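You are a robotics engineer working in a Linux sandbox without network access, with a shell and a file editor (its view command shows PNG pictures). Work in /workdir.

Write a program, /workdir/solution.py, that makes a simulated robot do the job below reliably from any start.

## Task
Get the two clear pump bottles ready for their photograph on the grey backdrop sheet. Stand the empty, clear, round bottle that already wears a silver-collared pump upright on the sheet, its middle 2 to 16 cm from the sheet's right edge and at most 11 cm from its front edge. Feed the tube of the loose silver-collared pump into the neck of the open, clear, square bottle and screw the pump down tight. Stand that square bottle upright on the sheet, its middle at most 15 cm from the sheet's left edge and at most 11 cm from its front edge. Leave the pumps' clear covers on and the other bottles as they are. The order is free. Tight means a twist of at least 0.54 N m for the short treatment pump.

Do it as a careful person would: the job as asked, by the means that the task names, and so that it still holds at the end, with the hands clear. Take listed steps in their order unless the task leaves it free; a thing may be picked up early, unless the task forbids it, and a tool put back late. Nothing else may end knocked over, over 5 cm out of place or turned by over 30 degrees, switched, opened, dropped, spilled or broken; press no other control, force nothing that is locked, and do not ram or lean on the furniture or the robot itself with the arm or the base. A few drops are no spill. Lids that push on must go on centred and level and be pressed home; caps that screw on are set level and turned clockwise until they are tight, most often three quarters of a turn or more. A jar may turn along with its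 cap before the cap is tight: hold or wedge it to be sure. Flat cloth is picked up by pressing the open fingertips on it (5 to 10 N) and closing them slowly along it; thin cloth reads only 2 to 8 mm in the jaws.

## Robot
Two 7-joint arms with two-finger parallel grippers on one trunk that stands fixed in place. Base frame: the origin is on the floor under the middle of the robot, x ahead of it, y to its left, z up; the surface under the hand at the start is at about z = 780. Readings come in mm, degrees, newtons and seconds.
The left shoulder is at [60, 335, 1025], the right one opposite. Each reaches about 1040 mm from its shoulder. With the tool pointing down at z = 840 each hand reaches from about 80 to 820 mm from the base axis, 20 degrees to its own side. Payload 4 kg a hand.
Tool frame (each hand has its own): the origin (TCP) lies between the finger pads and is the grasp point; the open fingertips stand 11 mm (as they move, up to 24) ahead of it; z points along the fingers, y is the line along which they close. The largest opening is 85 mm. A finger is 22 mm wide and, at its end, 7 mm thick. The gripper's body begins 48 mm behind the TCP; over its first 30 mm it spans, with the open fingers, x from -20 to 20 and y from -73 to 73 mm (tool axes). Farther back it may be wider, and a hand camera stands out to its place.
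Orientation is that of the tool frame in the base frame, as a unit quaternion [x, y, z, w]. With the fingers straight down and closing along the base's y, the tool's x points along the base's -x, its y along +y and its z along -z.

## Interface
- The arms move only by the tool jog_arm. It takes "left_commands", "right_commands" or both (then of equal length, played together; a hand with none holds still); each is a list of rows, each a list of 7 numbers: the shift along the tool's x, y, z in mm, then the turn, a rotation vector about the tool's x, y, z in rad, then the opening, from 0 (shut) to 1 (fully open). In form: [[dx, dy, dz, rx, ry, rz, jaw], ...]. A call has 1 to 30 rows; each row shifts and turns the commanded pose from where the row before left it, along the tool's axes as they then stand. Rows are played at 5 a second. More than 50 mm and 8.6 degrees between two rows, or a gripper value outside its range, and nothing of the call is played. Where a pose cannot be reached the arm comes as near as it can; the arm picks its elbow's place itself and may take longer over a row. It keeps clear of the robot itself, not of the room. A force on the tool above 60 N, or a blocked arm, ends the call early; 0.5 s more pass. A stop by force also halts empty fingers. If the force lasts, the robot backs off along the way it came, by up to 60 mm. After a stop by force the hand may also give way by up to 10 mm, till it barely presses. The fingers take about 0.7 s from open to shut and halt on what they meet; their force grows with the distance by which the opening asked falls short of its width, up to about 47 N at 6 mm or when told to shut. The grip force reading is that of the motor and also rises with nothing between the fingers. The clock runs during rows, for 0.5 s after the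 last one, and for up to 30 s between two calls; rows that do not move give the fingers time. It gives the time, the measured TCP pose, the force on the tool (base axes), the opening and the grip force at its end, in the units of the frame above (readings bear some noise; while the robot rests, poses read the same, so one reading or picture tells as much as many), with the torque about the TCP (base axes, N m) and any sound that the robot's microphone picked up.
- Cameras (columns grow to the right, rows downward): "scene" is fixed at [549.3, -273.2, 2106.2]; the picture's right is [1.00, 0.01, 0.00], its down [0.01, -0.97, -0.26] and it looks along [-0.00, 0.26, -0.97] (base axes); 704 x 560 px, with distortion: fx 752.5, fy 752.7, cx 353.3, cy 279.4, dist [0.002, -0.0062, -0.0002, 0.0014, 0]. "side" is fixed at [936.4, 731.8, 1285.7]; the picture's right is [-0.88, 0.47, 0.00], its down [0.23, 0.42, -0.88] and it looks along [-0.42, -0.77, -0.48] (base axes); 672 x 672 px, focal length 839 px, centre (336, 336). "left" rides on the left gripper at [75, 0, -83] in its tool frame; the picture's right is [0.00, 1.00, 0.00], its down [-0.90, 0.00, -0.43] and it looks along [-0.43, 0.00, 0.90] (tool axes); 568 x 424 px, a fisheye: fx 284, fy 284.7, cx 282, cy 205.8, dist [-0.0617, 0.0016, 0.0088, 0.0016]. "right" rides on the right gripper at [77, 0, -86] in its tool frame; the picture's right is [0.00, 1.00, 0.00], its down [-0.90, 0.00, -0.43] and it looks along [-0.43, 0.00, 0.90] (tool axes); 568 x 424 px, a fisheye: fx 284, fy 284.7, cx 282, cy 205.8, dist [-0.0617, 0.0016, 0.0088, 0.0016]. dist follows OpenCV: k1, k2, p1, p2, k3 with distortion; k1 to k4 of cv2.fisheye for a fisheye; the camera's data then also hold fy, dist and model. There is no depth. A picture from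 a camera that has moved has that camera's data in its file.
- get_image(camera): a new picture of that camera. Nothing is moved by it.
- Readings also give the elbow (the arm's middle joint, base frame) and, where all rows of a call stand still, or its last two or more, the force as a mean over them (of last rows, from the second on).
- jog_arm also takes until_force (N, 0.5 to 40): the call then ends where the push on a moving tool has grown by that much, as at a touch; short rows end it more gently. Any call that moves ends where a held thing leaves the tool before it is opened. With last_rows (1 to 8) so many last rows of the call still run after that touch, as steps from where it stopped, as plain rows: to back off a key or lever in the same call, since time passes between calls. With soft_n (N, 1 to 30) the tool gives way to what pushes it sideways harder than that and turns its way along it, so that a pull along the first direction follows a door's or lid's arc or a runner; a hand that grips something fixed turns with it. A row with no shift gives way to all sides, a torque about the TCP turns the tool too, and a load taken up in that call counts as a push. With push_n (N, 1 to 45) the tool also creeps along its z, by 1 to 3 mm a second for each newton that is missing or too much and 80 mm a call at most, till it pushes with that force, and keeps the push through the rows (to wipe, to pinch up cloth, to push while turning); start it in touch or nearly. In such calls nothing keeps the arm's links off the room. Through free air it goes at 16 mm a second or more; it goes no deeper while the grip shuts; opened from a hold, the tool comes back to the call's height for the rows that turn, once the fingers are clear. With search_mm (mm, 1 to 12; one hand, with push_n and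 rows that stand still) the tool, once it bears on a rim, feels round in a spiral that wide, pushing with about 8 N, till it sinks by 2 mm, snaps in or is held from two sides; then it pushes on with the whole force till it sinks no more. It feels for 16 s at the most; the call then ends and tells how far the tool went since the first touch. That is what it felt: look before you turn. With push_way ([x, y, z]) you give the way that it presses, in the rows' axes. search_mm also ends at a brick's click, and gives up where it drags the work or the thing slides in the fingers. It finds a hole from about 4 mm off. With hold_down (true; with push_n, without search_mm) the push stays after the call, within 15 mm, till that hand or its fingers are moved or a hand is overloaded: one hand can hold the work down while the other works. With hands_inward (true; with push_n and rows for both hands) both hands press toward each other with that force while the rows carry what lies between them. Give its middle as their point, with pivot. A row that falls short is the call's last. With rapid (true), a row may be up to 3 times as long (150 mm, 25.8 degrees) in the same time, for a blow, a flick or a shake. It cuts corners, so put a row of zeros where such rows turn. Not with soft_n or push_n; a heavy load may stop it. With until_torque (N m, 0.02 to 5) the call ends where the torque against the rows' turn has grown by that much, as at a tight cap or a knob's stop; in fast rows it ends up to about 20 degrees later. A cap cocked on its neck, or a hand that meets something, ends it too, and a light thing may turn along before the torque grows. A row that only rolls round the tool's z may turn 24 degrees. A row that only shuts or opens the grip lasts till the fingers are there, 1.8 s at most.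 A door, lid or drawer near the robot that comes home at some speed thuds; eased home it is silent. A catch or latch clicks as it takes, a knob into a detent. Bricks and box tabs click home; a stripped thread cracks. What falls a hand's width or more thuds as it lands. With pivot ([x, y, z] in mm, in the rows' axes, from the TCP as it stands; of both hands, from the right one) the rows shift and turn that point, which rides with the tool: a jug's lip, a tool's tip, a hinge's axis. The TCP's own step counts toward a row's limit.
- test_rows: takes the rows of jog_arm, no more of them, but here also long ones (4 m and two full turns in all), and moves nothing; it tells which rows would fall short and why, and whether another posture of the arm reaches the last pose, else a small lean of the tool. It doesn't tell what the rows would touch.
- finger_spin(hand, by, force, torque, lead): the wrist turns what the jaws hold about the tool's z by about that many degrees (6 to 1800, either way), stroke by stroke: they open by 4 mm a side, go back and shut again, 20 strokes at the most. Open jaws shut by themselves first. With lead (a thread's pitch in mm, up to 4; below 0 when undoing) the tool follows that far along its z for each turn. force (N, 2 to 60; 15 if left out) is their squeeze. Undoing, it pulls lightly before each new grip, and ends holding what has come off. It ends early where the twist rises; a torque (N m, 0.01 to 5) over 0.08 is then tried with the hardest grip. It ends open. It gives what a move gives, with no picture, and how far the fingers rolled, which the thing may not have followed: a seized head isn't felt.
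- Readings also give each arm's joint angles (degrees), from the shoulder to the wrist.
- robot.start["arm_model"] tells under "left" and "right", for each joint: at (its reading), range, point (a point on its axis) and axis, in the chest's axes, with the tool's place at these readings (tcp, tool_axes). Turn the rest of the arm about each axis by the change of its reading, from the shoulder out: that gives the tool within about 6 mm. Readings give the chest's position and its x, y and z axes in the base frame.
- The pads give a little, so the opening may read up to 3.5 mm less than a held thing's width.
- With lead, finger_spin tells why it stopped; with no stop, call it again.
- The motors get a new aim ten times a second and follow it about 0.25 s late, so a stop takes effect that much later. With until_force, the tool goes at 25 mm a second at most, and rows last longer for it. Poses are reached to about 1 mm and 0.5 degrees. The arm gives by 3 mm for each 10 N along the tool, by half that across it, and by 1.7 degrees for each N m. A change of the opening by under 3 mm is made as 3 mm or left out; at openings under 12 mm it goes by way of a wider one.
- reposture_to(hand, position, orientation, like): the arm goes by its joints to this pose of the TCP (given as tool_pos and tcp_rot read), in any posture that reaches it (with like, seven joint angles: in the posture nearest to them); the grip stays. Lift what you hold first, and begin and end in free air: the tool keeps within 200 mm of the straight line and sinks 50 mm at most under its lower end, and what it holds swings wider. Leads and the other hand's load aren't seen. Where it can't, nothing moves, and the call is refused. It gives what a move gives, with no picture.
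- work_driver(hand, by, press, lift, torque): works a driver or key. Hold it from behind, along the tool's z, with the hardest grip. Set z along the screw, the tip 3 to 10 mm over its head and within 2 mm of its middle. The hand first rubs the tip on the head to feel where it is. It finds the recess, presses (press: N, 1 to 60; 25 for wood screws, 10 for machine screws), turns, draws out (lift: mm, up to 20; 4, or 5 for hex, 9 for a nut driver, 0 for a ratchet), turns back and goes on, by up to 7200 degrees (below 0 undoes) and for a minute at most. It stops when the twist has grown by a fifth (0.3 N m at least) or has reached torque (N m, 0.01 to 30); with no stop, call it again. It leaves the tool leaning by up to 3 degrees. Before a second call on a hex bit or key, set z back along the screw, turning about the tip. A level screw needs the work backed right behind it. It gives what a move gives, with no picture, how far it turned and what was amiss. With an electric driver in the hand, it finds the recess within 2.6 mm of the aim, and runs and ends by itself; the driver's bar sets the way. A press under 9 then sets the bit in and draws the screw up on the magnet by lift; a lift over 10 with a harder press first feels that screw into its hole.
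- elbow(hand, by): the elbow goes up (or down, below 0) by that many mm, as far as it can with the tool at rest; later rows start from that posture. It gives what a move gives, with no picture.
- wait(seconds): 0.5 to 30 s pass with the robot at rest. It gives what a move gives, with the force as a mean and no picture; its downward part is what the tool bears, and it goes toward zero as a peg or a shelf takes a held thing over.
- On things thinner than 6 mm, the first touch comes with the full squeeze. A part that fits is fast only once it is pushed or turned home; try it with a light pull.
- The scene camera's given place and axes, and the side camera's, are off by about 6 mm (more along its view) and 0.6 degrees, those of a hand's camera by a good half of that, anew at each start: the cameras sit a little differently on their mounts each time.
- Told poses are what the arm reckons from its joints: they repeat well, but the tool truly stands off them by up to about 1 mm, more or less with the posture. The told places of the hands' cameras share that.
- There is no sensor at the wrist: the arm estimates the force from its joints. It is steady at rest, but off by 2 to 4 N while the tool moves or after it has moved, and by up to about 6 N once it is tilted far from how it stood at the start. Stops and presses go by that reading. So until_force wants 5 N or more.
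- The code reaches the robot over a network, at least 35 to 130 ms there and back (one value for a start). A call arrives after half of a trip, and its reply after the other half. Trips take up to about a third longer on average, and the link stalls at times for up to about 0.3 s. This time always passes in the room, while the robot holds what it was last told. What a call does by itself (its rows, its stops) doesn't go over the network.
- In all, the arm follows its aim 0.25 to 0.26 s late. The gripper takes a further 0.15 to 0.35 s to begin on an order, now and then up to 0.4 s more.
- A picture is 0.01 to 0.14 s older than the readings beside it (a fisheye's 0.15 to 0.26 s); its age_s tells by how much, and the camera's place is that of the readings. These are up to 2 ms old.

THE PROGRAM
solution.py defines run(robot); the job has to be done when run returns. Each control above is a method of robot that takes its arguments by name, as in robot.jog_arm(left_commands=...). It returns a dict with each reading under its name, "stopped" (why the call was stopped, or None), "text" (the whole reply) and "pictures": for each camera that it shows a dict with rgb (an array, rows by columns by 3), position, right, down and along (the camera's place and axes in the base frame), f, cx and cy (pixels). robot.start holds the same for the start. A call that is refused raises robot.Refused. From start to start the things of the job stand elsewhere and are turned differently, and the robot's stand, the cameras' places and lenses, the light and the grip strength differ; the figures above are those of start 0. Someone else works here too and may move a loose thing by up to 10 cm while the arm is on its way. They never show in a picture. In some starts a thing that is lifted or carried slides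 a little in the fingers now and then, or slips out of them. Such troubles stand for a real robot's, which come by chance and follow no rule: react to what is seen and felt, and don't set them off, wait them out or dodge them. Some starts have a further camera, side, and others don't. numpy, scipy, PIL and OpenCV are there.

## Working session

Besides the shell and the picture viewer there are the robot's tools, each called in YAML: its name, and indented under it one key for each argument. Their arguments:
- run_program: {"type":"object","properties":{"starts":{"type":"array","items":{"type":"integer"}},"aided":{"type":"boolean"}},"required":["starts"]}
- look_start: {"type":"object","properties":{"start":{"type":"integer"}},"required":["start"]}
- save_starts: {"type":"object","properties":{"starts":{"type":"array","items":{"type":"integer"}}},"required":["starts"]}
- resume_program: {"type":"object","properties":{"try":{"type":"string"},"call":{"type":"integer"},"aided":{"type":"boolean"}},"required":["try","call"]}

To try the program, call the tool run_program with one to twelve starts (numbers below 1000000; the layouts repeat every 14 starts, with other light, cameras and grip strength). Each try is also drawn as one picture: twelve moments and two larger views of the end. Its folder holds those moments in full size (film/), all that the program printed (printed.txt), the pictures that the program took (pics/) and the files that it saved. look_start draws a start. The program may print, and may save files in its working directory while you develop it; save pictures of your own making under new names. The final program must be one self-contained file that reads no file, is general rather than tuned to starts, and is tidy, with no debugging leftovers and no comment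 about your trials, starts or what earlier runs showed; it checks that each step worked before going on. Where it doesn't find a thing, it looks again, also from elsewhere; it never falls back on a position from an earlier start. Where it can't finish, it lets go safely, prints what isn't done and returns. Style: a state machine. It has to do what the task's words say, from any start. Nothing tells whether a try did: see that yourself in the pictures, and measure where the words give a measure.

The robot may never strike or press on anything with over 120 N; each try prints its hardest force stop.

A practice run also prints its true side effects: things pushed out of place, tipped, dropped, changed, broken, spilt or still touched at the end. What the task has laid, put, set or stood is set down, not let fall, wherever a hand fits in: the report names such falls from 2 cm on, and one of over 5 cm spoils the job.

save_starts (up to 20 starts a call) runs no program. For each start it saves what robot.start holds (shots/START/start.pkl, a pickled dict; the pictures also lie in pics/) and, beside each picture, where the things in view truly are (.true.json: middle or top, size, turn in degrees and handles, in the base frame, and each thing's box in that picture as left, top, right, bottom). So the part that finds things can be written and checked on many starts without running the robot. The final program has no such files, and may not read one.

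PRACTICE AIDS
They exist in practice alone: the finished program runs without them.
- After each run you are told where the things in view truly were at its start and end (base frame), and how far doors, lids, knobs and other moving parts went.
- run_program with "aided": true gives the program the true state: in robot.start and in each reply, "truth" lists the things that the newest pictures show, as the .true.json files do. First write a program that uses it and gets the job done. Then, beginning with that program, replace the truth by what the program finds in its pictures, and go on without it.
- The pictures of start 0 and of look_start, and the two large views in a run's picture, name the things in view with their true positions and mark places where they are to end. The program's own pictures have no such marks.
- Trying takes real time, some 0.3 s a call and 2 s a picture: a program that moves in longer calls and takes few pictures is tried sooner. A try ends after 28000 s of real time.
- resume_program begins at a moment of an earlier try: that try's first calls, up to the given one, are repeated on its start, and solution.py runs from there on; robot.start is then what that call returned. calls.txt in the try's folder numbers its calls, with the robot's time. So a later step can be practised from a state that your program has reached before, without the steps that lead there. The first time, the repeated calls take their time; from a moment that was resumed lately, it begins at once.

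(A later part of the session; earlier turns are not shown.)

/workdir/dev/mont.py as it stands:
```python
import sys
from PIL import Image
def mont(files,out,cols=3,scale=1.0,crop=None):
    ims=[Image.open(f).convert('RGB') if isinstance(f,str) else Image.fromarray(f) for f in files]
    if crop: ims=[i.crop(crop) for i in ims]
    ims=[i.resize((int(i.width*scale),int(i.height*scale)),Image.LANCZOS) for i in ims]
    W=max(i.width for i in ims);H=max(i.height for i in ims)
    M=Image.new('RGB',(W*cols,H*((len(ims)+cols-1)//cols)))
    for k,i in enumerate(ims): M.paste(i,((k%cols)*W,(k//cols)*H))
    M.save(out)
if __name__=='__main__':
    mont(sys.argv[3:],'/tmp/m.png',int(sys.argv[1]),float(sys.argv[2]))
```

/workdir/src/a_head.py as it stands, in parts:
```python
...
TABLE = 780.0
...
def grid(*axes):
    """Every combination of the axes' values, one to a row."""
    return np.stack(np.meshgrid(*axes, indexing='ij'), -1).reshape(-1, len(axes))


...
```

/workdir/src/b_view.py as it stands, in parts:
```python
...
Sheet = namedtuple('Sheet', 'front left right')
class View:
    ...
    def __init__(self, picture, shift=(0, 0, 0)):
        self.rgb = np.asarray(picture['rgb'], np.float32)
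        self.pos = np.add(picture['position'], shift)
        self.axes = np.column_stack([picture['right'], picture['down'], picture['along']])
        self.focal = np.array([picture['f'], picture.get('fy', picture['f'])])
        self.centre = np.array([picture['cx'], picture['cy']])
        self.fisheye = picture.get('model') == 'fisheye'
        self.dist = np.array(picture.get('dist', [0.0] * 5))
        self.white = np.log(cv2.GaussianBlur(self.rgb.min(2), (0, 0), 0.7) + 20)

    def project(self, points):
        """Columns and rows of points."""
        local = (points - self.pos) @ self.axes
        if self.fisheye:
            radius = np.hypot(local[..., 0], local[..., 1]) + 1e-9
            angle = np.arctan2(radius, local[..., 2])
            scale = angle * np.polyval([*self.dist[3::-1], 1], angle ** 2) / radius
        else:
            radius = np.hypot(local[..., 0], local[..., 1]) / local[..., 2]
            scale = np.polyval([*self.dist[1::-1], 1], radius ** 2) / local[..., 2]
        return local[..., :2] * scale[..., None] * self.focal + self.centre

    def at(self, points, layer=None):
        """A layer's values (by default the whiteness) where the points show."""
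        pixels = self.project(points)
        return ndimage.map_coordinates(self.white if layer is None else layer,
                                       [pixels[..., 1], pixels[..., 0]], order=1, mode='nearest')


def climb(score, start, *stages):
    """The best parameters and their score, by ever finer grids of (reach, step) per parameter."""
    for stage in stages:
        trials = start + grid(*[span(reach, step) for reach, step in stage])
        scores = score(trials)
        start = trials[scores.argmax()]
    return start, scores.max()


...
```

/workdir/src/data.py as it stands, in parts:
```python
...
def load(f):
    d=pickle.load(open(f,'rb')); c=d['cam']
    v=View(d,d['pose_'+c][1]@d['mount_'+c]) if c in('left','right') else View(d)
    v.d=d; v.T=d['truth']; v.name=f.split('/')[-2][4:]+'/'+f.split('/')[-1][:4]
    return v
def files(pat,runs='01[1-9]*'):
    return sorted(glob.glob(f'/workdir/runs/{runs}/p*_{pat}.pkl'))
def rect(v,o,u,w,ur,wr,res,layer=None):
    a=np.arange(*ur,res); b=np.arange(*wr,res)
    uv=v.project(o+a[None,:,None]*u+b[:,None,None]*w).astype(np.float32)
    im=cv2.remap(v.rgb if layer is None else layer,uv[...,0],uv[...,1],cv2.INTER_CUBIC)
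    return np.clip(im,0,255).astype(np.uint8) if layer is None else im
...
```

```bash
cd /workdir/src; cat d_job.py
```

```text
# --------------------------------------------------------------------------------------- job

HOLD_HEADING = -70.0    # of the left hand on the square bottle
FEED_HEADING = 30.0     # of the right hand on the pump
PICK_PITCH = 110.0      # what is picked up lying at this pitch stands upright at 90 less
PICK_HEIGHT = 27.0      # of the TCP over the table, with the fingertips just clear of it


def outline(thing):
    """Points all over a thing."""
    if isinstance(thing, Bottle):
        thing = Thing(SQUARE, thing.foot + (NECK_TOP - COVER_TOP) * UP, UP)
    across = unit(np.cross(thing.axis, [0.01, 0.0, 1.0]))
    along, angle = grid(np.arange(COVER_TOP, -thing.kind.length - 5, -10), span(np.pi, np.pi / 6)).T
    radius = np.where((along < -15) & (thing.kind == PUMP), 3.0, thing.kind.radius)
    radius = radius * (1.35 if thing.kind == SQUARE else 1.0)
    return (thing.collar + np.outer(along, thing.axis) + np.outer(radius * np.cos(angle), across)
            + np.outer(radius * np.sin(angle), np.cross(thing.axis, across)))


def grip_point(thing):
    return thing.collar + thing.kind.grip * thing.axis


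def lying_grasp(point, heading, pitch):
    """The pose whose fingers point through a low point and end just above the table."""
    rise = TABLE + PICK_HEIGHT - point[2]
    return backed(Pose(point, heading, pitch), rise / math.sin(math.radians(pitch)))


def is_standing(thing):
    return thing.axis[2] > 0.9


class Job:
    """The state machine: each state is a method that returns the next one."""

    MOST_SETBACKS = 12
    MOST_STATES = 120

    def __init__(self, robot):
        self.rig = Rig(robot)
        self.left, self.right = Hand(self.rig, 'left'), Hand(self.rig, 'right')
        self.sheet = None
        self.seen = {}          # by kind; the square bottle is a Bottle until it wears its pump
        self.clutter = np.zeros((0, 3))
        self.screwed = False
        self.kind = None        # what the present step is about
        self.neck = None        # of the square bottle while it is held
        self.backdrop = None    # the left camera's view of that, without the pump
        self.offset = None      # the load's grip point in the tool frame

    def run(self):
        state, setbacks = self.survey, 0
        for _ in range(self.MOST_STATES):
            try:
                state = state()
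            except Setback as setback:
                print(f'{state.__name__}: {setback}')
                state, setbacks = self.let_go, setbacks + 1
            if state is None:
                print('Both bottles stand ready on the sheet.')
                return
            if setbacks > self.MOST_SETBACKS:
                break
        self.give_up()

    # Looking and deciding

    def survey(self):
        views = self.overview()
        self.sheet = self.sheet or find_sheet(views)
        if self.sheet is None:
            raise Setback('the sheet is not in sight')
        self.seen = find_things(views, self.sheet, self.screwed)
        self.clutter = find_clutter(views, self.sheet, self.seen)
        if not self.screwed:
            self.need(SQUARE)
            return self.fetch_square if self.pump_is_handy(self.need(PUMP)) else self.move_lying
        for kind in (SQUARE, ROUND):
            thing = self.need(kind)
            if not is_standing(thing):
                return self.stand_lying if self.upright_grasp(thing) else self.move_lying
            if not self.in_place(thing):
                return self.move_standing
        return None

    def overview(self):
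        """Near and far views of the table from both hands."""
        views = []
        for hand, y in ((self.left, 140.0), (self.right, -180.0)):
            near, far = (holding(np.array([490.0, y, TABLE + 380]), CAMERA, -180.0 * hand.sign, pitch)
                         for pitch in (102.0, 122.0))
            hand.go_home(near)
            views.append(hand.look())
            hand.move(far)
            views.append(hand.look())
        return views

    def need(self, kind):
        self.kind = kind
        if self.seen.get(kind) is None:
            raise Setback(f'the {kind.name} is not in sight')
        return self.seen[kind]

    def obstacles(self, but):
        others = [outline(thing) for kind, thing in self.seen.items() if thing and kind != but]
        return np.vstack([self.clutter, *others])

    def headroom(self, kind, start, end, margin):
        """How far a thing must be lifted to pass over whatever is near its way."""
        points = self.obstacles(kind)
        near = apart(points[:, None], np.linspace(start, end, 40)).min(1) < margin
        return 8.0 + points[near, 2].max(initial=TABLE) - TABLE

    def work_spot(self):
        return np.array([min(self.sheet.front - 100, 570.0), 30.0, TABLE])

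    def goal(self, kind):
        edge = self.sheet.left - 77 if kind == SQUARE else self.sheet.right + 90
        return np.array([self.sheet.front + 55, edge, TABLE])

    def in_place(self, thing):
        x, y, _ = thing.collar
        inward = self.sheet.left - y if thing.kind == SQUARE else y - self.sheet.right
        return 27 < x - self.sheet.front < 98 and 33 < inward < 138

    def upright_grasp(self, thing):
        """The hand and pose that can turn a lying thing upright, if there are such."""
        hand = self.left if thing.kind == SQUARE else self.right
        pose = lying_grasp(grip_point(thing), hand.wound(heading_of(thing.axis)), PICK_PITCH)
        if hand.reaches(shifted(pose, 60 * UP)) and hand.fits(pose, 60, self.obstacles(thing.kind)):
            return hand, pose
        return None

    def any_grasp(self, thing):
        """The steepest grasp on a lying thing that a hand has reach and room for."""
        hands = (self.left, self.right) if thing.kind == SQUARE else (self.right, self.left)
        obstacles = self.obstacles(thing.kind)
        for hand in hands:
            for pitch in range(90, 29, -5):
                for turn in (0, 180):
                    heading = hand.wound(heading_of(thing.axis) + turn)
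                    pose = lying_grasp(grip_point(thing), heading, pitch)
                    if hand.reaches(backed(pose, 30)) and hand.fits(pose, 60, obstacles):
                        return hand, pose
        return None

    def pump_is_handy(self, pump):
        """Whether the right hand can take the pump while the left one is at the work spot."""
        plan = self.upright_grasp(pump)
        if plan is None:
            return False
        across = np.cross(pump.axis, UP)
        corners = [pump.collar + along * pump.axis + aside * across
                   for along, aside in ((-110, 0), (-20, 72), (-20, -72), (160, 60), (160, -60))]
        return max(corner[1] for corner in corners) < self.work_spot()[1] - 40

    # The open square bottle

    def top_grasp(self, bottle):
        heading = nearest(bottle.yaw, -145, 90)
        for lean in sorted(span(40, 10), key=abs):
            pose = Pose(bottle.foot + 88 * UP, heading, 90 + lean)
            if self.left.reaches(backed(pose, 62)):
                return pose
        raise Setback('the square bottle is out of reach')

    def carry_square(self, spot):
        """Stands the open bottle on a spot, its faces square to the holding hand's heading."""
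        hand, bottle = self.left, self.seen[SQUARE]
        for _ in range(5):
            hand.travel(backed(self.top_grasp(bottle), 62), jaw=70)
            before, bottle = bottle, find_square([hand.look()], bottle.foot, 130)
            if bottle is None:
                raise Setback('the square bottle is not where it was')
            if apart(before.foot, bottle.foot) < 12:
                break
        grasp = self.top_grasp(bottle)
        hand.move(backed(grasp, 62), backed(grasp, 40))
        if hand.feel(grasp, force=8):
            raise Setback('something is in the way to the square bottle')
        hand.grasp(SQUARE)
        lift = self.headroom(SQUARE, bottle.foot, spot, 35) * UP
        rest = Pose(spot + 88 * UP, HOLD_HEADING - 90, grasp.pitch)
        hand.move(shifted(grasp, lift), shifted(rest, lift), shifted(rest, 8 * UP), stride=20)
        hand.set_down(rest, 70)
        self.seen[SQUARE] = Bottle(on_table(hand.pos), HOLD_HEADING)
        hand.move(shifted(rest, 75 * UP))

    def fetch_square(self):
        self.carry_square(self.work_spot())
        return self.hold_square

    def hold_square(self):
        hand, foot = self.left, self.seen[SQUARE].foot
        ahead = way(HOLD_HEADING)
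        grasp = Pose(foot - 5 * ahead + 55 * UP, HOLD_HEADING, 10.0)
        hand.move(Pose(foot - 70 * ahead + 170 * UP, HOLD_HEADING, 60.0),
                  shifted(grasp, 15 * UP - 50 * ahead), jaw=70)
        if not square_is_at(hand.look(), self.seen[SQUARE]):
            raise Setback('the square bottle has left the work spot')
        hand.move(grasp)
        hand.grasp(SQUARE)
        across = hand.axes[:, 1]
        self.neck = on_table(foot + across * (across @ (hand.pos - foot))) + NECK_TOP * UP
        self.backdrop = hand.look()
        return self.fetch_pump

    # Lying things

    def pick_lying(self, kind, planner):
        """Looks closely at a lying thing and grips it; returns the hand and its pose."""
        thing = self.seen[kind]
        for _ in range(5):
            plan = planner(thing)
            if plan is None:
                raise Setback(f'the {kind.name} lies out of reach')
            hand, grasp = plan
            hand.travel(self.viewpoint(hand, thing, grasp), jaw=60)
            before, thing = thing, find_lying([hand.look()], kind, thing.collar, 130)
            if thing is None:
                raise Setback(f'the {kind.name} is not where it was')
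            if apart(before.collar, thing.collar) < 15 and before.axis @ thing.axis > 0.97:
                break
        self.seen[kind], plan = thing, planner(thing)
        if plan is None or plan[0] is not hand:
            raise Setback(f'the {kind.name} lies out of reach')
        grasp = plan[1]
        hand.move(backed(grasp, 60), backed(grasp, 32))
        if hand.feel(grasp, force=8):
            raise Setback(f'something is in the way to the {kind.name}')
        hand.grasp(kind)
        self.offset = (grip_point(thing) - grasp.pos) @ tool_axes(*grasp[1:]) * [1, 0, 1]
        return hand, grasp

    @staticmethod
    def viewpoint(hand, thing, grasp):
        """A pose on the way to the grasp from which the camera sees all of the thing."""
        middle = thing.collar - 25 * thing.axis
        for pitch in range(int(min(grasp.pitch, 90)), 14, -5):
            sight = way(grasp.heading) * math.tan(math.radians(82 - pitch)) - UP
            pose = holding(middle - 200 * unit(sight), CAMERA, grasp.heading, pitch)
            if hand.reaches(pose):
                return pose
        return backed(grasp, 90)

    def move_lying(self):
        """Lays a thing where its hand can take it the right way."""
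        kind = self.kind
        if self.any_grasp(self.seen[kind]) is None and not self.screwed:
            return self.make_room
        hand, grasp = self.pick_lying(kind, self.any_grasp)
        start, side = grip_point(self.seen[kind]), 1 if kind == SQUARE else -1
        spots = [np.array([self.work_spot()[0] - 15, side * y, start[2]]) for y in (170, 230, 110, 290)]
        rests = [lying_grasp(spot, -20.0 * hand.sign, grasp.pitch) for spot in spots]
        free = [rest for rest in rests if hand.reaches(rest)
                and self.headroom(kind, rest.pos - [110, 0, 0], rest.pos + [90, 0, 0], 70) < 10]
        rest = (free or rests)[0]
        lift = (4 + self.headroom(kind, start, rest.pos, 35)) * UP
        hand.move(shifted(grasp, lift), shifted(rest, lift), shifted(rest, 12 * UP), stride=25)
        hand.set_down(rest, 60)
        hand.move(shifted(rest, 60 * UP))
        return self.survey

    def make_room(self):
        """Takes the open square bottle away from the pump."""
        pump, x = self.seen[PUMP].collar, self.work_spot()[0]
        self.carry_square(np.array([x, pump[1] + (200 if pump[1] < 120 else -200), TABLE]))
        return self.survey

    # The pump

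    def fetch_pump(self):
        planner = lambda pump: self.upright_grasp(pump) if self.pump_is_handy(pump) else None
        hand, grasp = self.pick_lying(PUMP, planner)
        hand.look()
        hand.move(shifted(grasp, 60 * UP),
                  Pose(self.neck + [0, -120, 135], FEED_HEADING + 20, PICK_PITCH - 90))
        return self.feed_tube

    def pump_at(self, collar):
        """The right hand's pose that brings the pump's collar to a point, upright."""
        return holding(collar + PUMP.grip * UP, self.offset, FEED_HEADING, PICK_PITCH - 90)

    def feed_tube(self):
        hand, tip = self.right, -PUMP.length * UP       # the tube's tip, from the collar
        for height in (16, 6, 6, 6, 6):
            aim = self.neck + height * UP
            hand.move(self.pump_at(aim - tip))
            seen = find_tip(self.left.look(), self.backdrop, hand.look(), aim)
            if seen is None:
                raise Setback('the tip of the tube is not in sight')
            tip = tip + np.minimum(seen - aim, [np.inf, np.inf, 2.5])
            if height < 10 and apart(seen, aim) < 2.5 and seen[2] < aim[2] + 4:
                break
        hand.move(self.pump_at(aim - tip))
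        length = -tip[2]
        if hand.feel(self.pump_at(self.neck - 14 * UP - tip),
                     self.pump_at(self.neck + (length - PUMP.length + 16) * UP)):
            raise Setback('the tube did not go into the neck')
        self.left.look(); hand.look()
        down = [float(value) for value in -UP @ hand.axes]
        hand.jog([[0] * 6] * 3, push_n=8, search_mm=4, push_way=down)
        hand.release(50)
        hand.move(backed(hand.pose, 50),
                  Pose(self.neck + 85 * UP - 50 * way(FEED_HEADING), FEED_HEADING + 30, 60.0),
                  Pose(self.neck + 70 * UP, FEED_HEADING + 90, 90.0))
        return self.screw

    def screw(self):
        hand = self.right
        above = Pose(self.neck + 70 * UP, FEED_HEADING + 90, 90.0)
        hand.move(above)
        height = pump_height(self.left.look(), self.neck)
        if height is None:
            raise Setback('the pump does not sit on the neck')
        hand.move(shifted(above, (height - 59) * UP), jaw=48)
        hand.grasp(PUMP)
        hand.load = None
        for _ in range(2):
            reply = self.rig.call('finger_spin', hand='right', by=1080, force=25, torque=0.7, lead=3.2)
            hand.turned = hand.pose.heading
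            if reply['stopped']:
                break
        hand.release(48)
        hand.move(shifted(hand.pose, 70 * UP))
        height = pump_height(self.left.look(), self.neck)
        if 'twist' not in (reply['stopped'] or '') or height is None or height > 2.5:
            raise Setback('the pump is not tight')
        self.screwed = True
        hand.move(Pose(self.neck + [-60, -200, 135], 20.0, 90.0))
        return self.stand_square

    # Standing bottles

    def stand_square(self):
        hand, goal, here = self.left, self.goal(SQUARE), self.left.pose
        offset = (on_table(self.neck) - here.pos) @ tool_axes(*here[1:])
        corner = np.array([self.neck[0], goal[1] - 20, TABLE])
        lift = max(self.headroom(SQUARE, self.neck, corner, 35), 12) * UP
        rest = holding(goal, offset, -40.0, here.pitch)
        self.neck = None
        hand.move(shifted(here, lift), holding(corner + lift, offset, -55.0, here.pitch),
                  shifted(rest, lift), stride=22)
        hand.look()
        self.leave_standing(hand, rest)
        return self.survey

    @staticmethod
    def leave_standing(hand, rest):
        hand.set_down(rest, 70)
        hand.move(shifted(hand.pose, 15 * UP - 70 * way(rest.heading)))
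        hand.look()

    def stand_lying(self):
        kind = self.kind
        hand, grasp = self.pick_lying(kind, self.upright_grasp)
        hand.look()
        heading = -45.0 * hand.sign
        rest = holding(self.goal(kind) + (kind.length + kind.grip) * UP, self.offset,
                       heading, PICK_PITCH - 90)
        hand.move(shifted(grasp, 60 * UP), shifted(rest, 30 * UP - 40 * way(heading)),
                  shifted(rest, 16 * UP))
        hand.look()
        self.leave_standing(hand, rest)
        return self.survey

    def move_standing(self):
        """Carries a standing pump bottle to its place by the collar."""
        kind = self.kind
        thing, goal = self.seen[kind], self.goal(kind) + kind.length * UP
        hand = self.left if kind == SQUARE else self.right
        heading = heading_of(thing.collar - hand.shoulder)
        offset = np.array([0.0, 0.0, 8.0])
        for _ in range(5):
            hand.travel(backed(holding(thing.collar, offset, heading, 30.0), 75), jaw=70)
            before, thing = thing, find_standing([hand.look()], kind, thing.collar, 130)
            if thing is None:
                raise Setback(f'the {kind.name} is not where it was')
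            if apart(before.collar, thing.collar) < 12:
                break
        grasp = holding(thing.collar, offset, heading, 30.0)
        hand.move(backed(grasp, 60), grasp)
        hand.grasp(kind, PUMP.gap)
        lift = self.headroom(kind, thing.collar, goal, 35) * UP
        rest = holding(goal, offset, heading_of(goal - hand.shoulder), 30.0)
        hand.move(shifted(grasp, lift), shifted(rest, lift), shifted(rest, 8 * UP), stride=22)
        self.leave_standing(hand, rest)
        return self.survey

    # Setbacks

    def let_go(self):
        """Sets down whatever is held and takes both hands up."""
        self.rig.call('wait', seconds=1.5)
        for hand in (self.right, self.left):
            if hand.load and not (hand is self.left and self.neck is not None):
                hand.feel(shifted(hand.pose, -60 * UP))
            hand.release(70)
            hand.move(hand.lifted(hand.pose))
        self.neck = None
        return self.survey

    def give_up(self):
        try:
            self.let_go()
        except Setback as setback:
            print(f'let_go: {setback}')
        print('Not done.')


def run(robot):
    Job(robot).run()
```

```bash
cd /workdir/src; cat y_truth.py z_aid.py data.py; ls /workdir /workdir/runs | head -80
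```

```text
def find_sheet(views):
    l, r = _truth["backdrop's left end"]['top'], _truth["backdrop's right end"]['top']
    return Sheet(l[0] - 55, l[1] + 77, r[1] - 90)
def find_things(views, sheet, screwed):
    _job[0].rig.picture('scene')
    return {SQUARE: true_thing(SQUARE), ROUND: true_thing(ROUND)} if screwed else {SQUARE: true_square(), ROUND: true_thing(ROUND), PUMP: true_thing(PUMP)}
def find_clutter(views, sheet, seen): return np.zeros((0, 3))
def find_square(views, around, reach): return true_square()
def square_is_at(view, bottle): return apart(true_square().foot, bottle.foot) < 8
def find_lying(views, kind, around, reach): return true_thing(kind)
def find_standing(views, kind, around, reach): return true_thing(kind)
def pump_height(view, neck):
    t = _truth[NAMES[PUMP]]; LOG('pump', t['centre'], t['tilt'])
    return t['centre'][2] - 848.4 if apart(t['centre'], neck) < 8 else None
Job.MOST_SETBACKS = 4


# ======== development harness
import pickle, time
_log = open('log.txt', 'w'); _rig = [None]; _truth = {}; _n = [0]; _state = ['start']; _job = [None]; _notes = []
NAMES = {PUMP: 'short treatment pump', ROUND: 'round bottle', SQUARE: 'square bottle'}
def LOG(*a): print(*a, file=_log, flush=True)
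def NOTE(*a):
    LOG('!!', *a); _notes.append(' '.join(map(str, a)))
def take_truth(ts):
    for t in ts or []:
        if t['name'] == 'round bottle':
            p = [x for x in ts if x['name'] == 'treatment pump']
            if p and np.linalg.norm(np.subtract(p[0]['centre'], t['centre'])) > 16: continue
            if not p and (t is not [x for x in ts if x['name'] == 'round bottle'][0] or ('round bottle' in _truth and min(abs(t['yaw'] - y) for y in (1, 2, -179)) < 2)): continue
        _truth[t['name']] = t
def true_thing(kind):
    t = _truth[NAMES[kind]]; c = np.array(t['centre'], float)
    tilt = math.radians(t['tilt']); axis = way(t['yaw'] - 90.) * math.sin(tilt) + UP * math.cos(tilt)
    head = _truth.get('clear round bottle pump head' if kind == ROUND else 'clear square bottle pump head')
    if head and t['tilt'] > 20 and 60 < np.linalg.norm(np.array(head['centre']) - c) < 90: axis = unit(np.array(head['centre']) - c)
    if t['tilt'] > 70: axis = unit(axis * [1, 1, 0])
    return Thing(kind, c + axis * {PUMP: 42.3, ROUND: 57.3, SQUARE: 52.7}[kind], axis)
def true_square():
    t = _truth['square bottle']; return Bottle(on_table(t['centre']), t['yaw'])
_call = Rig.call; _prev = {}
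def call(self, tool, **a):
    rep = _call(self, tool, **a); r = self.readings; job = _job[0]
    take_truth(rep.get('truth'))
    if tool == 'get_image':
        _n[0] += 1; d = dict(rep['pictures'][a['camera']]); d['truth'] = dict(_truth); d['cam'] = a['camera']; d['fresh'] = [t['name'] for t in rep.get('truth') or []]
        if job:
            for h in (job.left, job.right): d['pose_' + h.side] = (h.pos, h.axes); d['mount_' + h.side] = h.mount; d['gap_' + h.side] = h.reading('finger_gap')
            d['neck'] = job.neck; d['screwed'] = job.screwed
        pickle.dump(d, open('p%03d_%s_%s.pkl' % (_n[0], _state[0], a['camera']), 'wb')); LOG('  pic', _n[0], a['camera']); return rep
    if job:
        for h in (job.left, job.right):
            if h.side + '_commands' in a or a.get('hand') == h.side:
                p = h.pose
                LOG('t%.0f' % r['time'], h.side[0], p.pos, round(p.heading), round(p.pitch), 'F', h.reading('force'), 'gap', h.reading('finger_gap'), 'J', np.round(h.reading('joint angles')).astype(int).tolist(), (rep['stopped'] or '')[:90], rep.get('heard') or '', rep.get('fingers rolled') or '')
        for kind, name in NAMES.items():
            if name not in _truth: continue
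            t = _truth[name]; c = np.array(t['centre'], float)
            h = [h for h in (job.right, job.left) if h.load == kind]
            if h:
                h = h[0]; now = (h.side, (c - h.pos) @ h.axes); LOG('      in hand', name, np.round(now[1], 1), t['yaw'], t['tilt'])
            else: now = (None, c)
            old = _prev.get(name)
            if old and old[0] == now[0] and np.linalg.norm(old[1] - now[1]) > 2.5 and not (kind == PUMP and (job.screwed or _state[0] == 'screw')):
                NOTE('t%.0f' % r['time'], _state[0], 'SLID' if now[0] else 'MOVED', name, np.round(now[1] - old[1]), 'now', t['centre'], t['yaw'], t['tilt'], 'hands', [int(np.linalg.norm(x.pos - (c if now[0] else old[1]))) for x in (job.left, job.right)])
            _prev[name] = now
    return rep
Rig.call = call
def _wrap(name):
    f = getattr(Job, name)
    def g(self):
        _state[0] = name; _job[0] = self; LOG('== ' + name)
        try: return f(self)
        except Setback as e: NOTE('t%.0f' % self.rig.readings['time'], name, 'SETBACK', str(e)[:110]); raise
    g.__name__ = name; setattr(Job, name, g)
for _s in 'survey fetch_square hold_square move_lying make_room fetch_pump feed_tube screw stand_square stand_lying move_standing let_go'.split(): _wrap(_s)
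def run(robot):
    take_truth(robot.start.get('truth'))
    import io, contextlib, traceback
    out = io.StringIO()
    try:
        with contextlib.redirect_stdout(out): Job(robot).run()
    except Exception: print(traceback.format_exc()[-900:])
    for n in _notes[:9]: print(n)
    print(out.getvalue().strip().split('\n')[-1], 't=%.0f' % _job[0].rig.readings['time'])
import pickle,glob,os,sys,time
sys.path.insert(0,'/workdir/dev')
from mont import mont
from cam import ticks
def LOG(*a): pass
for _f in ('a_head','b_view','c_hand','d_job'): exec(open('/workdir/src/%s.py'%_f).read())
NAMES = {PUMP: 'short treatment pump', ROUND: 'round bottle', SQUARE: 'square bottle'}
def true_thing(T,kind):
    t = T[NAMES[kind]]; c = np.array(t['centre'], float)
    tilt = math.radians(t['tilt']); axis = way(t['yaw'] - 90.) * math.sin(tilt) + UP * math.cos(tilt)
    head = T.get('clear round bottle pump head' if kind == ROUND else 'clear square bottle pump head')
    if head and 60 < np.linalg.norm(np.array(head['centre']) - c) < 90 and (t['tilt']>0): axis = unit(np.array(head['centre']) - c)
    if t['tilt'] > 70: axis = unit(axis * [1, 1, 0])
    return Thing(kind, c + axis * {PUMP: 42.3, ROUND: 57.3, SQUARE: 52.7}[kind], axis)
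def load(f):
    d=pickle.load(open(f,'rb')); c=d['cam']
    v=View(d,d['pose_'+c][1]@d['mount_'+c]) if c in('left','right') else View(d)
    v.d=d; v.T=d['truth']; v.name=f.split('/')[-2][4:]+'/'+f.split('/')[-1][:4]
    return v
def files(pat,runs='01[1-9]*'):
    return sorted(glob.glob(f'/workdir/runs/{runs}/p*_{pat}.pkl'))
def rect(v,o,u,w,ur,wr,res,layer=None):
    a=np.arange(*ur,res); b=np.arange(*wr,res)
    uv=v.project(o+a[None,:,None]*u+b[:,None,None]*w).astype(np.float32)
    im=cv2.remap(v.rgb if layer is None else layer,uv[...,0],uv[...,1],cv2.INTER_CUBIC)
    return np.clip(im,0,255).astype(np.uint8) if layer is None else im
def dots(v,P,scale=3,half=70,col=(0,255,0),img=None):
    uv=v.project(P); c=np.round((uv.min(0)+uv.max(0))/2).astype(int)
    im=cv2.getRectSubPix(np.clip(v.rgb,0,255).astype(np.uint8) if img is None else img,(2*half+1,2*half+1),(float(c[0]),float(c[1])))
    im=cv2.resize(im,None,fx=scale,fy=scale,interpolation=cv2.INTER_CUBIC)
    for p in (uv-c+half+.5)*scale-.5: cv2.circle(im,tuple(np.round(p).astype(int)),1 if scale>2.5 else 0,col,-1)
    return im
/workdir:
dev
pics
runs
shots
solution.py
src
start0

/workdir/runs:
003_start0
004_start6
005_start0
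006_start0
007_start0
008_start0
009_start1
009_start3
009_start8
010_start1
010_start2
011_start1
011_start2
011_start4
012_start4
012_start5
013_start10
013_start11
013_start12
013_start13
013_start14
013_start6
013_start7
013_start9
```

View /workdir/start0/pics/000_scene.png

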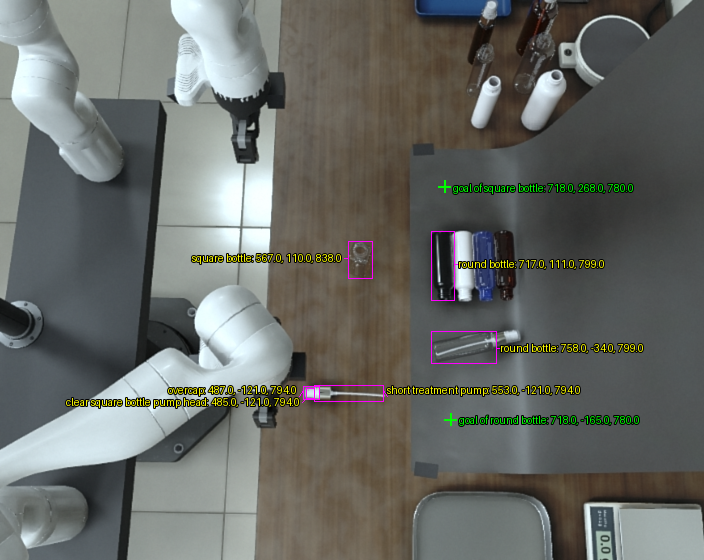

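```bash
cd /workdir; ls dev; cat dev/mont.py; sed -n '/def ticks/,/^def /p' dev/cam.py; ls runs/013_start7; cat shots/7/pics/*scene*.true.json | head -c 5000; python3 -c "import cv2,scipy,numpy;print(cv2.__version__,scipy.__version__,numpy.__version__)"
```

```text
calib.py
calib2.py
cam.py
e1.py
e2.py
e3.py
e4.py
e5.py
e6.py
lib0.py
lib1.py
mont.py
planecal.py
show.py
t1.py
vis0.py
import sys
from PIL import Image
def mont(files,out,cols=3,scale=1.0,crop=None):
    ims=[Image.open(f).convert('RGB') if isinstance(f,str) else Image.fromarray(f) for f in files]
    if crop: ims=[i.crop(crop) for i in ims]
    ims=[i.resize((int(i.width*scale),int(i.height*scale)),Image.LANCZOS) for i in ims]
    W=max(i.width for i in ims);H=max(i.height for i in ims)
    M=Image.new('RGB',(W*cols,H*((len(ims)+cols-1)//cols)))
    for k,i in enumerate(ims): M.paste(i,((k%cols)*W,(k//cols)*H))
    M.save(out)
if __name__=='__main__':
    mont(sys.argv[3:],'/tmp/m.png',int(sys.argv[1]),float(sys.argv[2]))
def ticks(img,ur,vr,res,every=10):
    img=np.ascontiguousarray(img)
    for u in range(int(np.ceil(ur[0]/every))*every,int(ur[1]),every):
        x=int(round((u-ur[0])/res)); cv2.line(img,(x,0),(x,10),(255,255,0),1); cv2.putText(img,str(u),(x+2,22),0,0.35,(255,255,0),1)
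    for v in range(int(np.ceil(vr[0]/every))*every,int(vr[1]),every):
        y=int(round((v-vr[0])/res)); cv2.line(img,(0,y),(10,y),(255,255,0),1); cv2.putText(img,str(v),(12,y+4),0,0.35,(255,255,0),1)
    return img
import json
from PIL import Image
def load(path):
calls.txt
film
film.png
log.txt
p001_survey_left.pkl
p002_survey_left.pkl
p003_survey_right.pkl
p004_survey_right.pkl
p005_survey_scene.pkl
p006_fetch_square_left.pkl
p007_hold_square_left.pkl
p008_hold_square_left.pkl
p009_fetch_pump_right.pkl
p010_fetch_pump_right.pkl
p011_feed_tube_left.pkl
p012_feed_tube_right.pkl
p013_feed_tube_left.pkl
p014_feed_tube_right.pkl
p015_feed_tube_left.pkl
p016_feed_tube_right.pkl
p017_screw_left.pkl
p018_screw_left.pkl
p019_stand_square_left.pkl
p020_stand_square_left.pkl
p021_survey_left.pkl
p022_survey_left.pkl
p023_survey_right.pkl
p024_survey_right.pkl
p025_survey_scene.pkl
p026_move_lying_right.pkl
p027_survey_left.pkl
p028_survey_left.pkl
p029_survey_right.pkl
p030_survey_right.pkl
p031_survey_scene.pkl
p032_stand_lying_right.pkl
p033_stand_lying_right.pkl
p034_stand_lying_right.pkl
p035_stand_lying_right.pkl
p036_survey_left.pkl
p037_survey_left.pkl
p038_survey_right.pkl
p039_survey_right.pkl
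p040_survey_scene.pkl
pics
printed.txt
solution.py
{"time_s": 0.0, "things": [{"name": "round bottle", "centre": [758.0, -84.0, 799.0], "size": [38.0, 38.0, 125.0], "yaw": 103.0, "tilt": 90, "foot_top_z": [777.0, 821.0], "box": [222, 325, 272, 397]}, {"name": "backdrop's right end", "top": [718.0, -215.0, 780.0], "size": [140.0, 104.0], "yaw": -90.0}, {"name": "square bottle", "centre": [569.0, 60.0, 838.0], "size": [36.0, 36.0, 116.0], "yaw": -134.0, "tilt": 0, "foot_top_z": [780.0, 896.0], "box": [380, 310, 408, 341]}, {"name": "backdrop's left end", "top": [718.0, 218.0, 780.0], "size": [136.0, 104.0], "yaw": -90.0}, {"name": "overcap", "centre": [487.0, -171.0, 794.0], "size": [22.0, 22.0, 27.0], "yaw": -89.0, "tilt": 90, "foot_top_z": [782.0, 805.0], "box": [303, 190, 323, 211]}, {"name": "clear square bottle pump head", "centre": [485.0, -171.0, 794.0], "handles": [[477.0, -171.0, 794.0]], "moves": "slides", "axis": [1.0, 0.0, 0.0], "now": -0.0, "shut_open": [0.0, 5.0], "box": [308, 194, 320, 206]}, {"name": "short treatment pump", "centre": [553.0, -171.0, 794.0], "size": [27.0, 27.0, 123.0], "yaw": -89.0, "tilt": 90, "foot_top_z": [779.0, 808.0], "box": [261, 199, 315, 260]}, {"name": "round bottle", "centre": [717.0, 61.0, 799.0], "size": [38.0, 38.0, 125.0], "yaw": 2.0, "tilt": 90, "foot_top_z": [777.0, 821.0], "box": [297, 374, 372, 438]}]}4.12.0 1.16.1 2.3.5
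```

```bash
cd /workdir/src; cat > /tmp/v1.py <<'E'
exec(open('/workdir/src/data.py').read())
fs=files('survey_*t','013_start7')
mont([np.clip(load(f).rgb,0,255).astype(np.uint8) for f in fs[:4]+fs[4:8]],'/tmp/m.png',cols=2,scale=1.0)
E
python3 /tmp/v1.py
```

```text
(no output)
```

View /tmp/m.png

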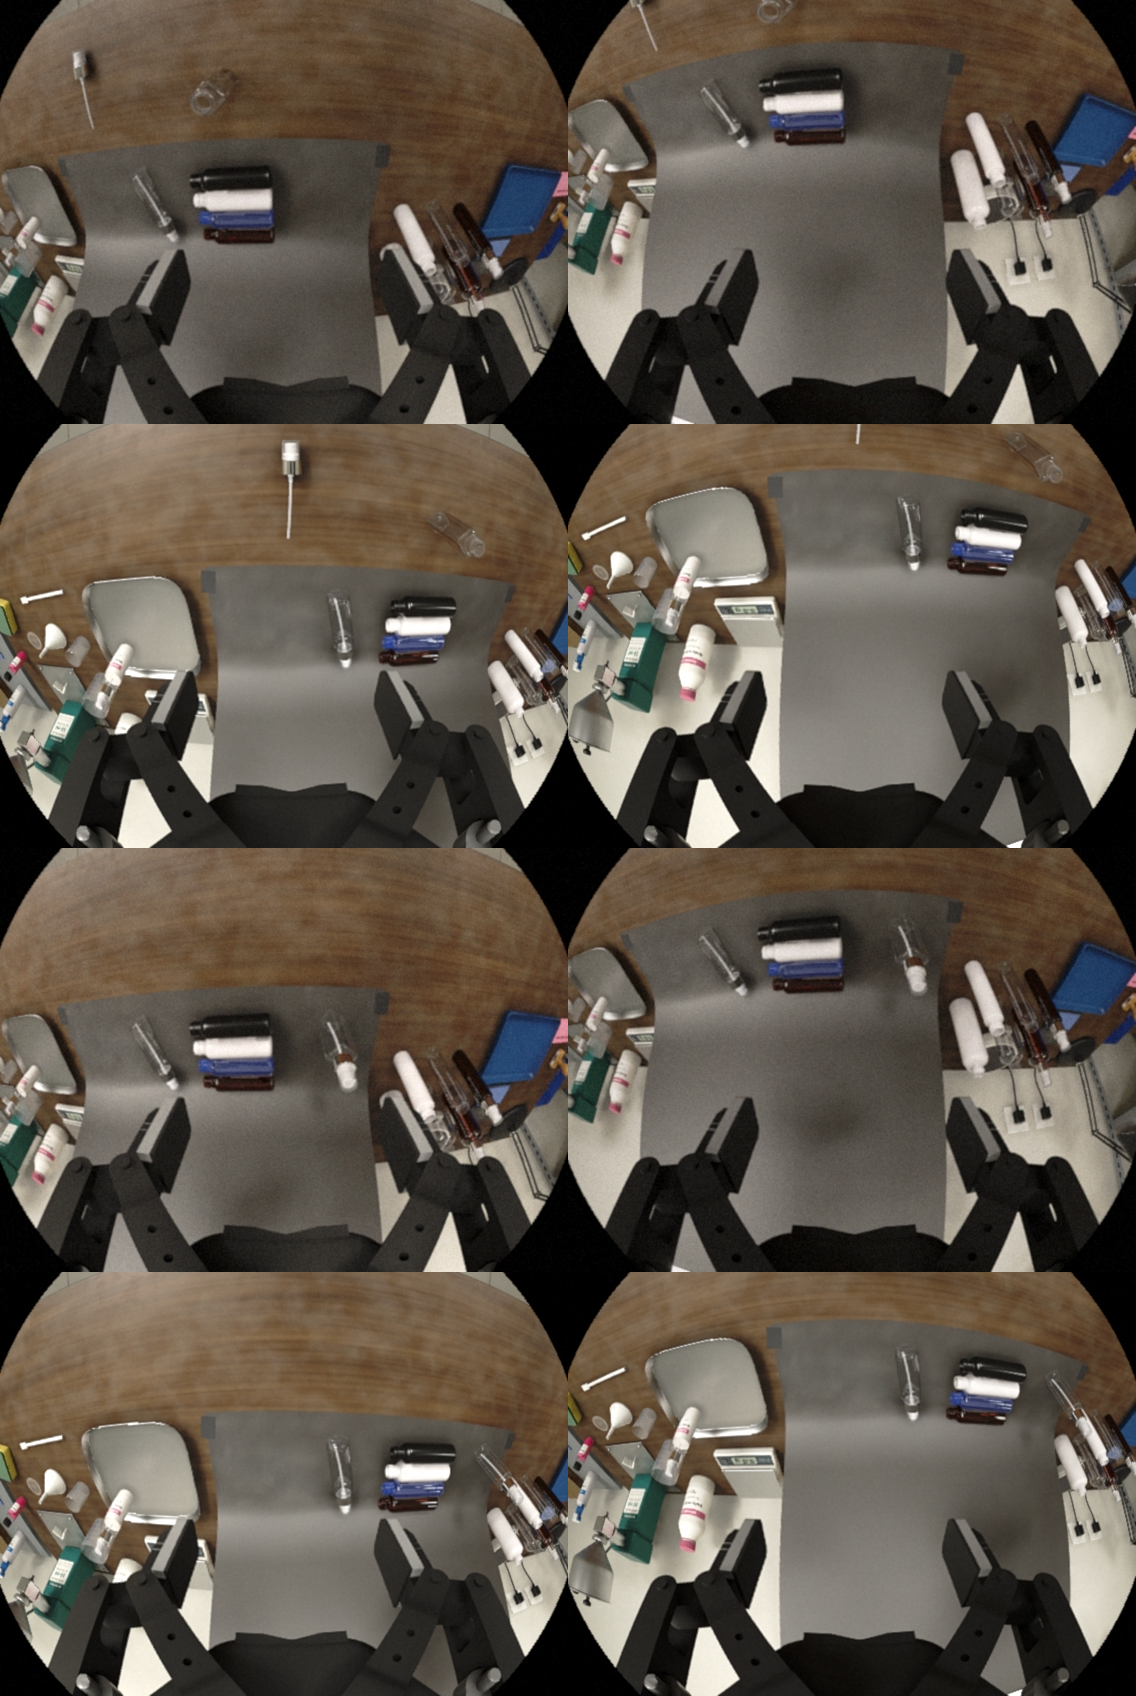

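```bash
cd /workdir/src; python3 - <<'E'
import pickle,glob,json
ys=set()
for f in glob.glob('/workdir/shots/*/pics/*scene*.true.json'):
    for t in json.load(open(f))['things']:
        if 'backdrop' in t['name']: ys.add((t['name'],t['yaw'],tuple(t['size'])))
print(ys)
E
cat > /tmp/v2.py <<'E'
exec(open('/workdir/src/data.py').read())
ims=[]
for r in ['011_start1','012_start5','013_start10','013_start13']:
    vs=[load(f) for f in files('survey_*t',r)[:4]]
    for v in vs[::2]+vs[1::2][:0]:
        s=cv2.GaussianBlur(v.rgb,(0,0),1); ch=(s[...,0]-s[...,2])/(s.sum(2)+30)
        o=rect(v,np.array([0,0,TABLE]),np.array([0,-1.,0]),np.array([-1.,0,0]),(-500,500),(-950,-330),2,ch.astype(np.float32))
        a=rect(v,np.array([0,0,TABLE]),np.array([0,-1.,0]),np.array([-1.,0,0]),(-500,500),(-950,-330),2)
        ims+=[a,np.clip(128+o*500,0,255).astype(np.uint8)]
mont(ims,'/tmp/m.png',cols=4,scale=0.8)
E
python3 /tmp/v2.py
```

```text
{("backdrop's right end", -90.0, (140.0, 104.0)), ("backdrop's left end", -90.0, (136.0, 104.0))}
```

View /tmp/m.png

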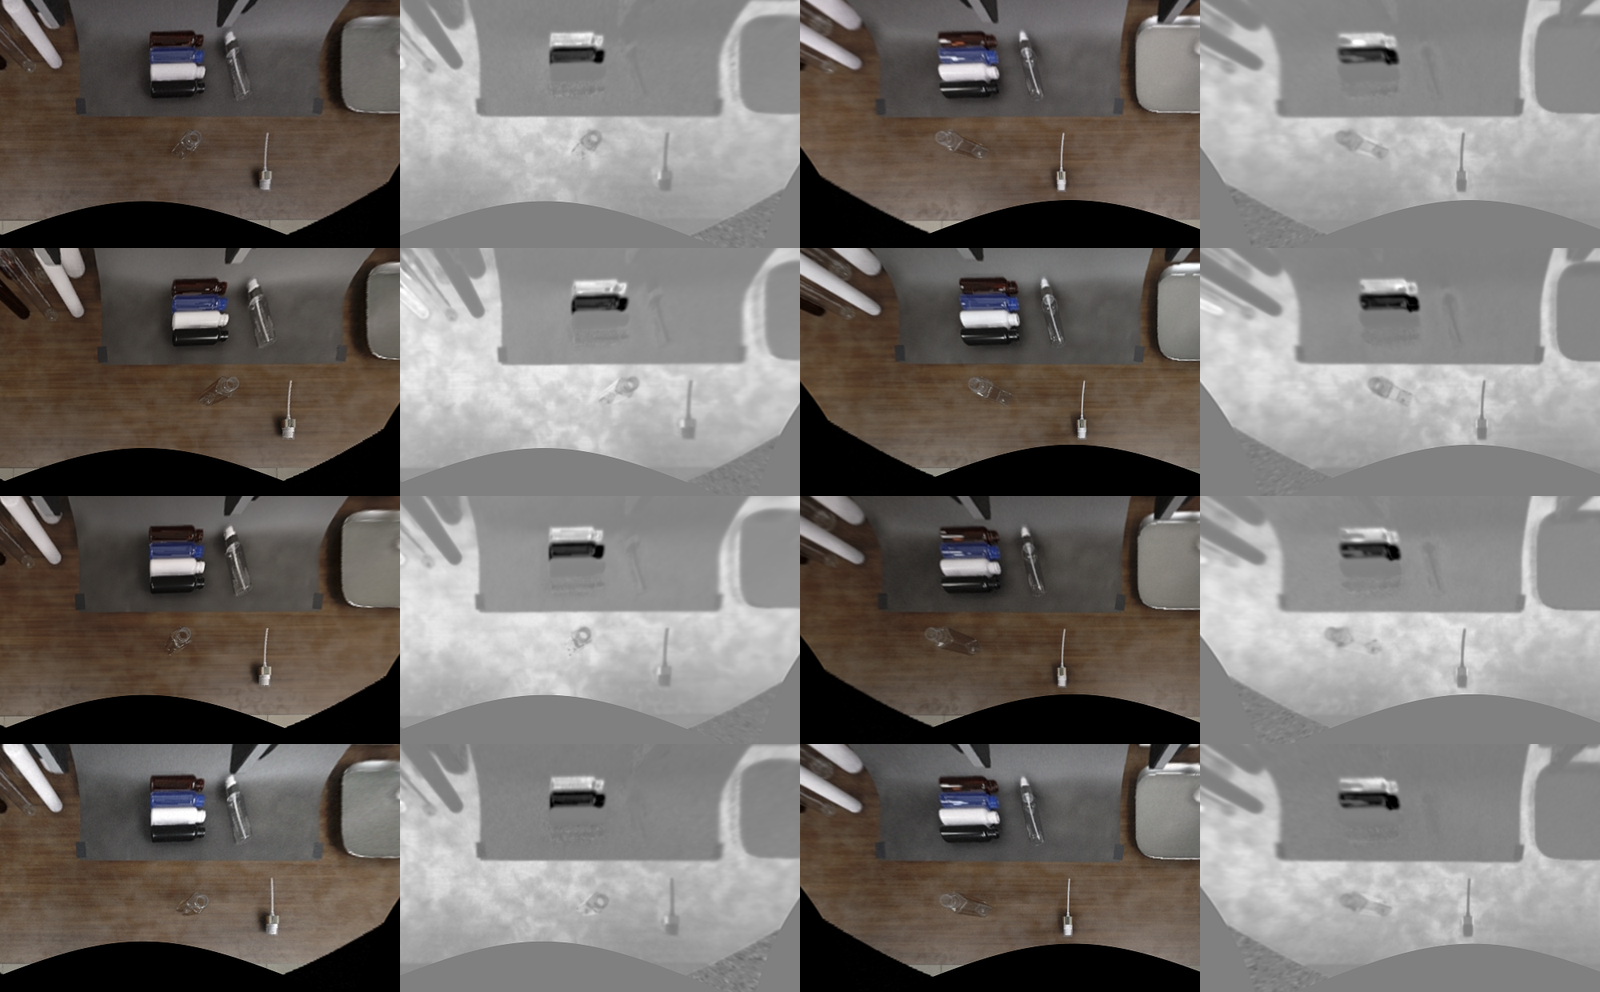

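```bash
cd /workdir/src; python3 - <<'E'
s=open('b_view.py').read()
old=s[s.index("        self.white = np.log("):s.index("    def project(")]
new='''        self.white = np.log(cv2.GaussianBlur(self.rgb.min(2), (0, 0), 0.7) + 20)
        smooth = cv2.GaussianBlur(self.rgb, (0, 0), 1.0)
        self.brown = (smooth[..., 0] - smooth[..., 2]) / (smooth.sum(2) + 30)

'''
s=s.replace(old,new)
old=s[s.index("    def at(self"):s.index("def climb(")]
new='''    def shows(self, points):
        """Whether the points are in a hand's picture and clear of its own fingers."""
        columns, rows = np.moveaxis(self.project(points), -1, 0)
        beside, below = columns - self.centre[0], rows - self.centre[1]
        return (rows > 2) & (below < 30) & (np.hypot(beside, below) < 270)

    def read(self, pixels, layer=None):
        """A layer's values (by default the whiteness) at columns and rows."""
        return ndimage.map_coordinates(self.white if layer is None else layer,
                                       [pixels[..., 1], pixels[..., 0]], order=1, mode='nearest')

    def at(self, points, layer=None):
        return self.read(self.project(points), layer)


'''
s=s.replace(old,new)
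open('b_view.py','w').write(s)
E
cat > b2_find.py <<'E'


def chart(xs, ys, height=0.0):
    """The points of a level grid, by x and y."""
    return grid(xs, ys, [TABLE + height]).reshape(len(xs), len(ys), 3)


def pooled(views, points, measure):
    """A measure's mean over the views that show each point; 0 where none does."""
    weights = [view.shows(points) / np.sum((points - view.pos) ** 2, -1) ** 2 for view in views]
    total = sum(weight * measure(view) for view, weight in zip(views, weights))
    return total / (sum(weights) + 1e-30)


def find_sheet(views):
    """The edges of the grey sheet, from where the brown of the wood ends."""
    xs, ys = np.arange(450.0, 950.0), np.arange(-600.0, 600.0)
    points = chart(xs, ys)
    brown = pooled(views, points, lambda view: view.at(points, view.brown))
    fall = np.median(brown[:-8, 400:800] - brown[8:, 400:800], axis=1)[:350]
    front = int(ndimage.gaussian_filter1d(fall, 2).argmax()) + 4
    if fall[front - 4] < 0.02:
        return None
    wood, grey = (np.median(brown[front + 8 * side, 400:800]) for side in (-1, 1))
    on_sheet = np.median(brown[front + 32:front + 110], axis=0) < 0.7 * grey + 0.3 * wood
    on_sheet |= np.median(brown[front + 6:front + 20], axis=0) < 0.7 * grey + 0.3 * wood
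    runs, _ = ndimage.label(on_sheet)
    run = np.flatnonzero(runs == np.bincount(runs[runs > 0], minlength=1).argmax())
    if not 350 < len(run) < 900 or run[0] < 40 or run[-1] > len(ys) - 40:
        return None
    rise = ndimage.gaussian_filter1d(np.median(brown[front + 40:front + 110], axis=0), 2.5, order=1)
    left = run[-1] - 30 + rise[run[-1] - 30:run[-1] + 10].argmax()
    right = run[0] - 10 + rise[run[0] - 10:run[0] + 30].argmin()
    return Sheet(xs[front], ys[left], ys[right])
E
sed -i "s/('a_head','b_view','c_hand','d_job')/('a_head','b_view','b2_find','c_hand','d_job')/" data.py
cat >> data.py <<'E'
def surveys(runs='01[1-9]*'):
    for r in sorted(glob.glob('/workdir/runs/'+runs)):
        fs=sorted(glob.glob(r+'/p*_survey_*t.pkl'))
        for i in range(0,len(fs)-3,4): yield [load(f) for f in fs[i:i+4]]
def true_sheet(T):
    l, r = T["backdrop's left end"]['top'], T["backdrop's right end"]['top']
    return Sheet(l[0] - 55, l[1] + 77, r[1] - 90)
E
cat > /tmp/t1.py <<'E'
exec(open('/workdir/src/data.py').read())
for vs in surveys():
    t=time.time(); s=find_sheet(vs); print(vs[0].name, s and np.subtract(s,true_sheet(vs[-1].T)), round(time.time()-t,1), end=' | ')
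E
python3 /tmp/t1.py
```

```text
start1/p001 [-4.  6.  6.] 0.6 | start1/p023 [-4.  6.  6.] 0.7 | start1/p028 [-4.  6.  6.] 0.6 | start1/p033 [-4.  6.  6.] 0.7 | start1/p038 [-4.  6.  6.] 0.7 | start1/p043 [-4.  6.  6.] 0.7 | start2/p001 [-4.  5.  5.] 0.7 | start2/p021 [-5.  5.  4.] 0.7 | start2/p026 [-5.  4.  4.] 0.7 | start2/p031 [-5.  4.  4.] 0.8 | start2/p036 [-4.  4.  4.] 0.7 | start2/p041 [-5.  5.  5.] 0.7 | start4/p001 [-6.  5.  4.] 0.7 | start4/p021 [-6.  5.  3.] 0.7 | start4/p026 [-6.  5.  4.] 0.7 | start4/p031 [-6.  5.  4.] 0.7 | start4/p036 [-6.  5.  3.] 0.7 | start4/p041 [-6.  5.  4.] 0.8 | start4/p001 [-6.  5.  4.] 0.7 | start4/p021 [-6.  5.  4.] 0.5 | start4/p027 [-6.  5.  3.] 0.5 | start4/p036 [-6.  5.  3.] 0.6 | start5/p001 [-3.  2.  5.] 0.7 | start5/p021 [-3.  1.  4.] 0.7 | start5/p027 [-4.  2.  5.] 0.8 | start5/p036 [-4.  2.  5.] 0.8 | start10/p001 [-2.  7.  3.] 0.8 | start11/p001 [-3.  7.  6.] 0.7 | start11/p021 [-3.  7.  7.] 0.8 | start11/p027 [-4.  7.  6.] 0.8 | start11/p036 [-3.  7.  6.] 0.7 | start12/p001 [-3.  4.  3.] 0.8 | start12/p017 [-3.  4.  3.] 0.8 | start12/p023 [-3.  4.  3.] 0.8 | start13/p001 [-5.  6.  6.] 0.8 | start13/p021 [-5.  6.  6.] 0.7 | start13/p027 [-4.  6.  7.] 0.7 | start13/p036 [-5.  6.  7.] 0.7 | start14/p001 [-3.  5.  4.] 0.7 | start14/p021 [-4.  5.  3.] 0.7 | start14/p027 [-3.  4.  3.] 0.7 | start14/p036 [-4.  5.  4.] 0.7 | start6/p001 [-3.  6.  7.] 0.8 | start7/p001 [-3.  5.  3.] 0.8 | start7/p021 [-3.  5.  3.] 0.7 | start7/p027 [-3.  5.  3.] 0.9 | start7/p036 [-3.  5.  3.] 0.7 | start9/p001 [-3.  0.  5.] 0.8 | start9/p021 [-3.  0.  4.] 0.8 | start9/p027 [-4.  0.  4.] 0.8 | start9/p036 [-3.  0.  5.] 0.8 | 
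```

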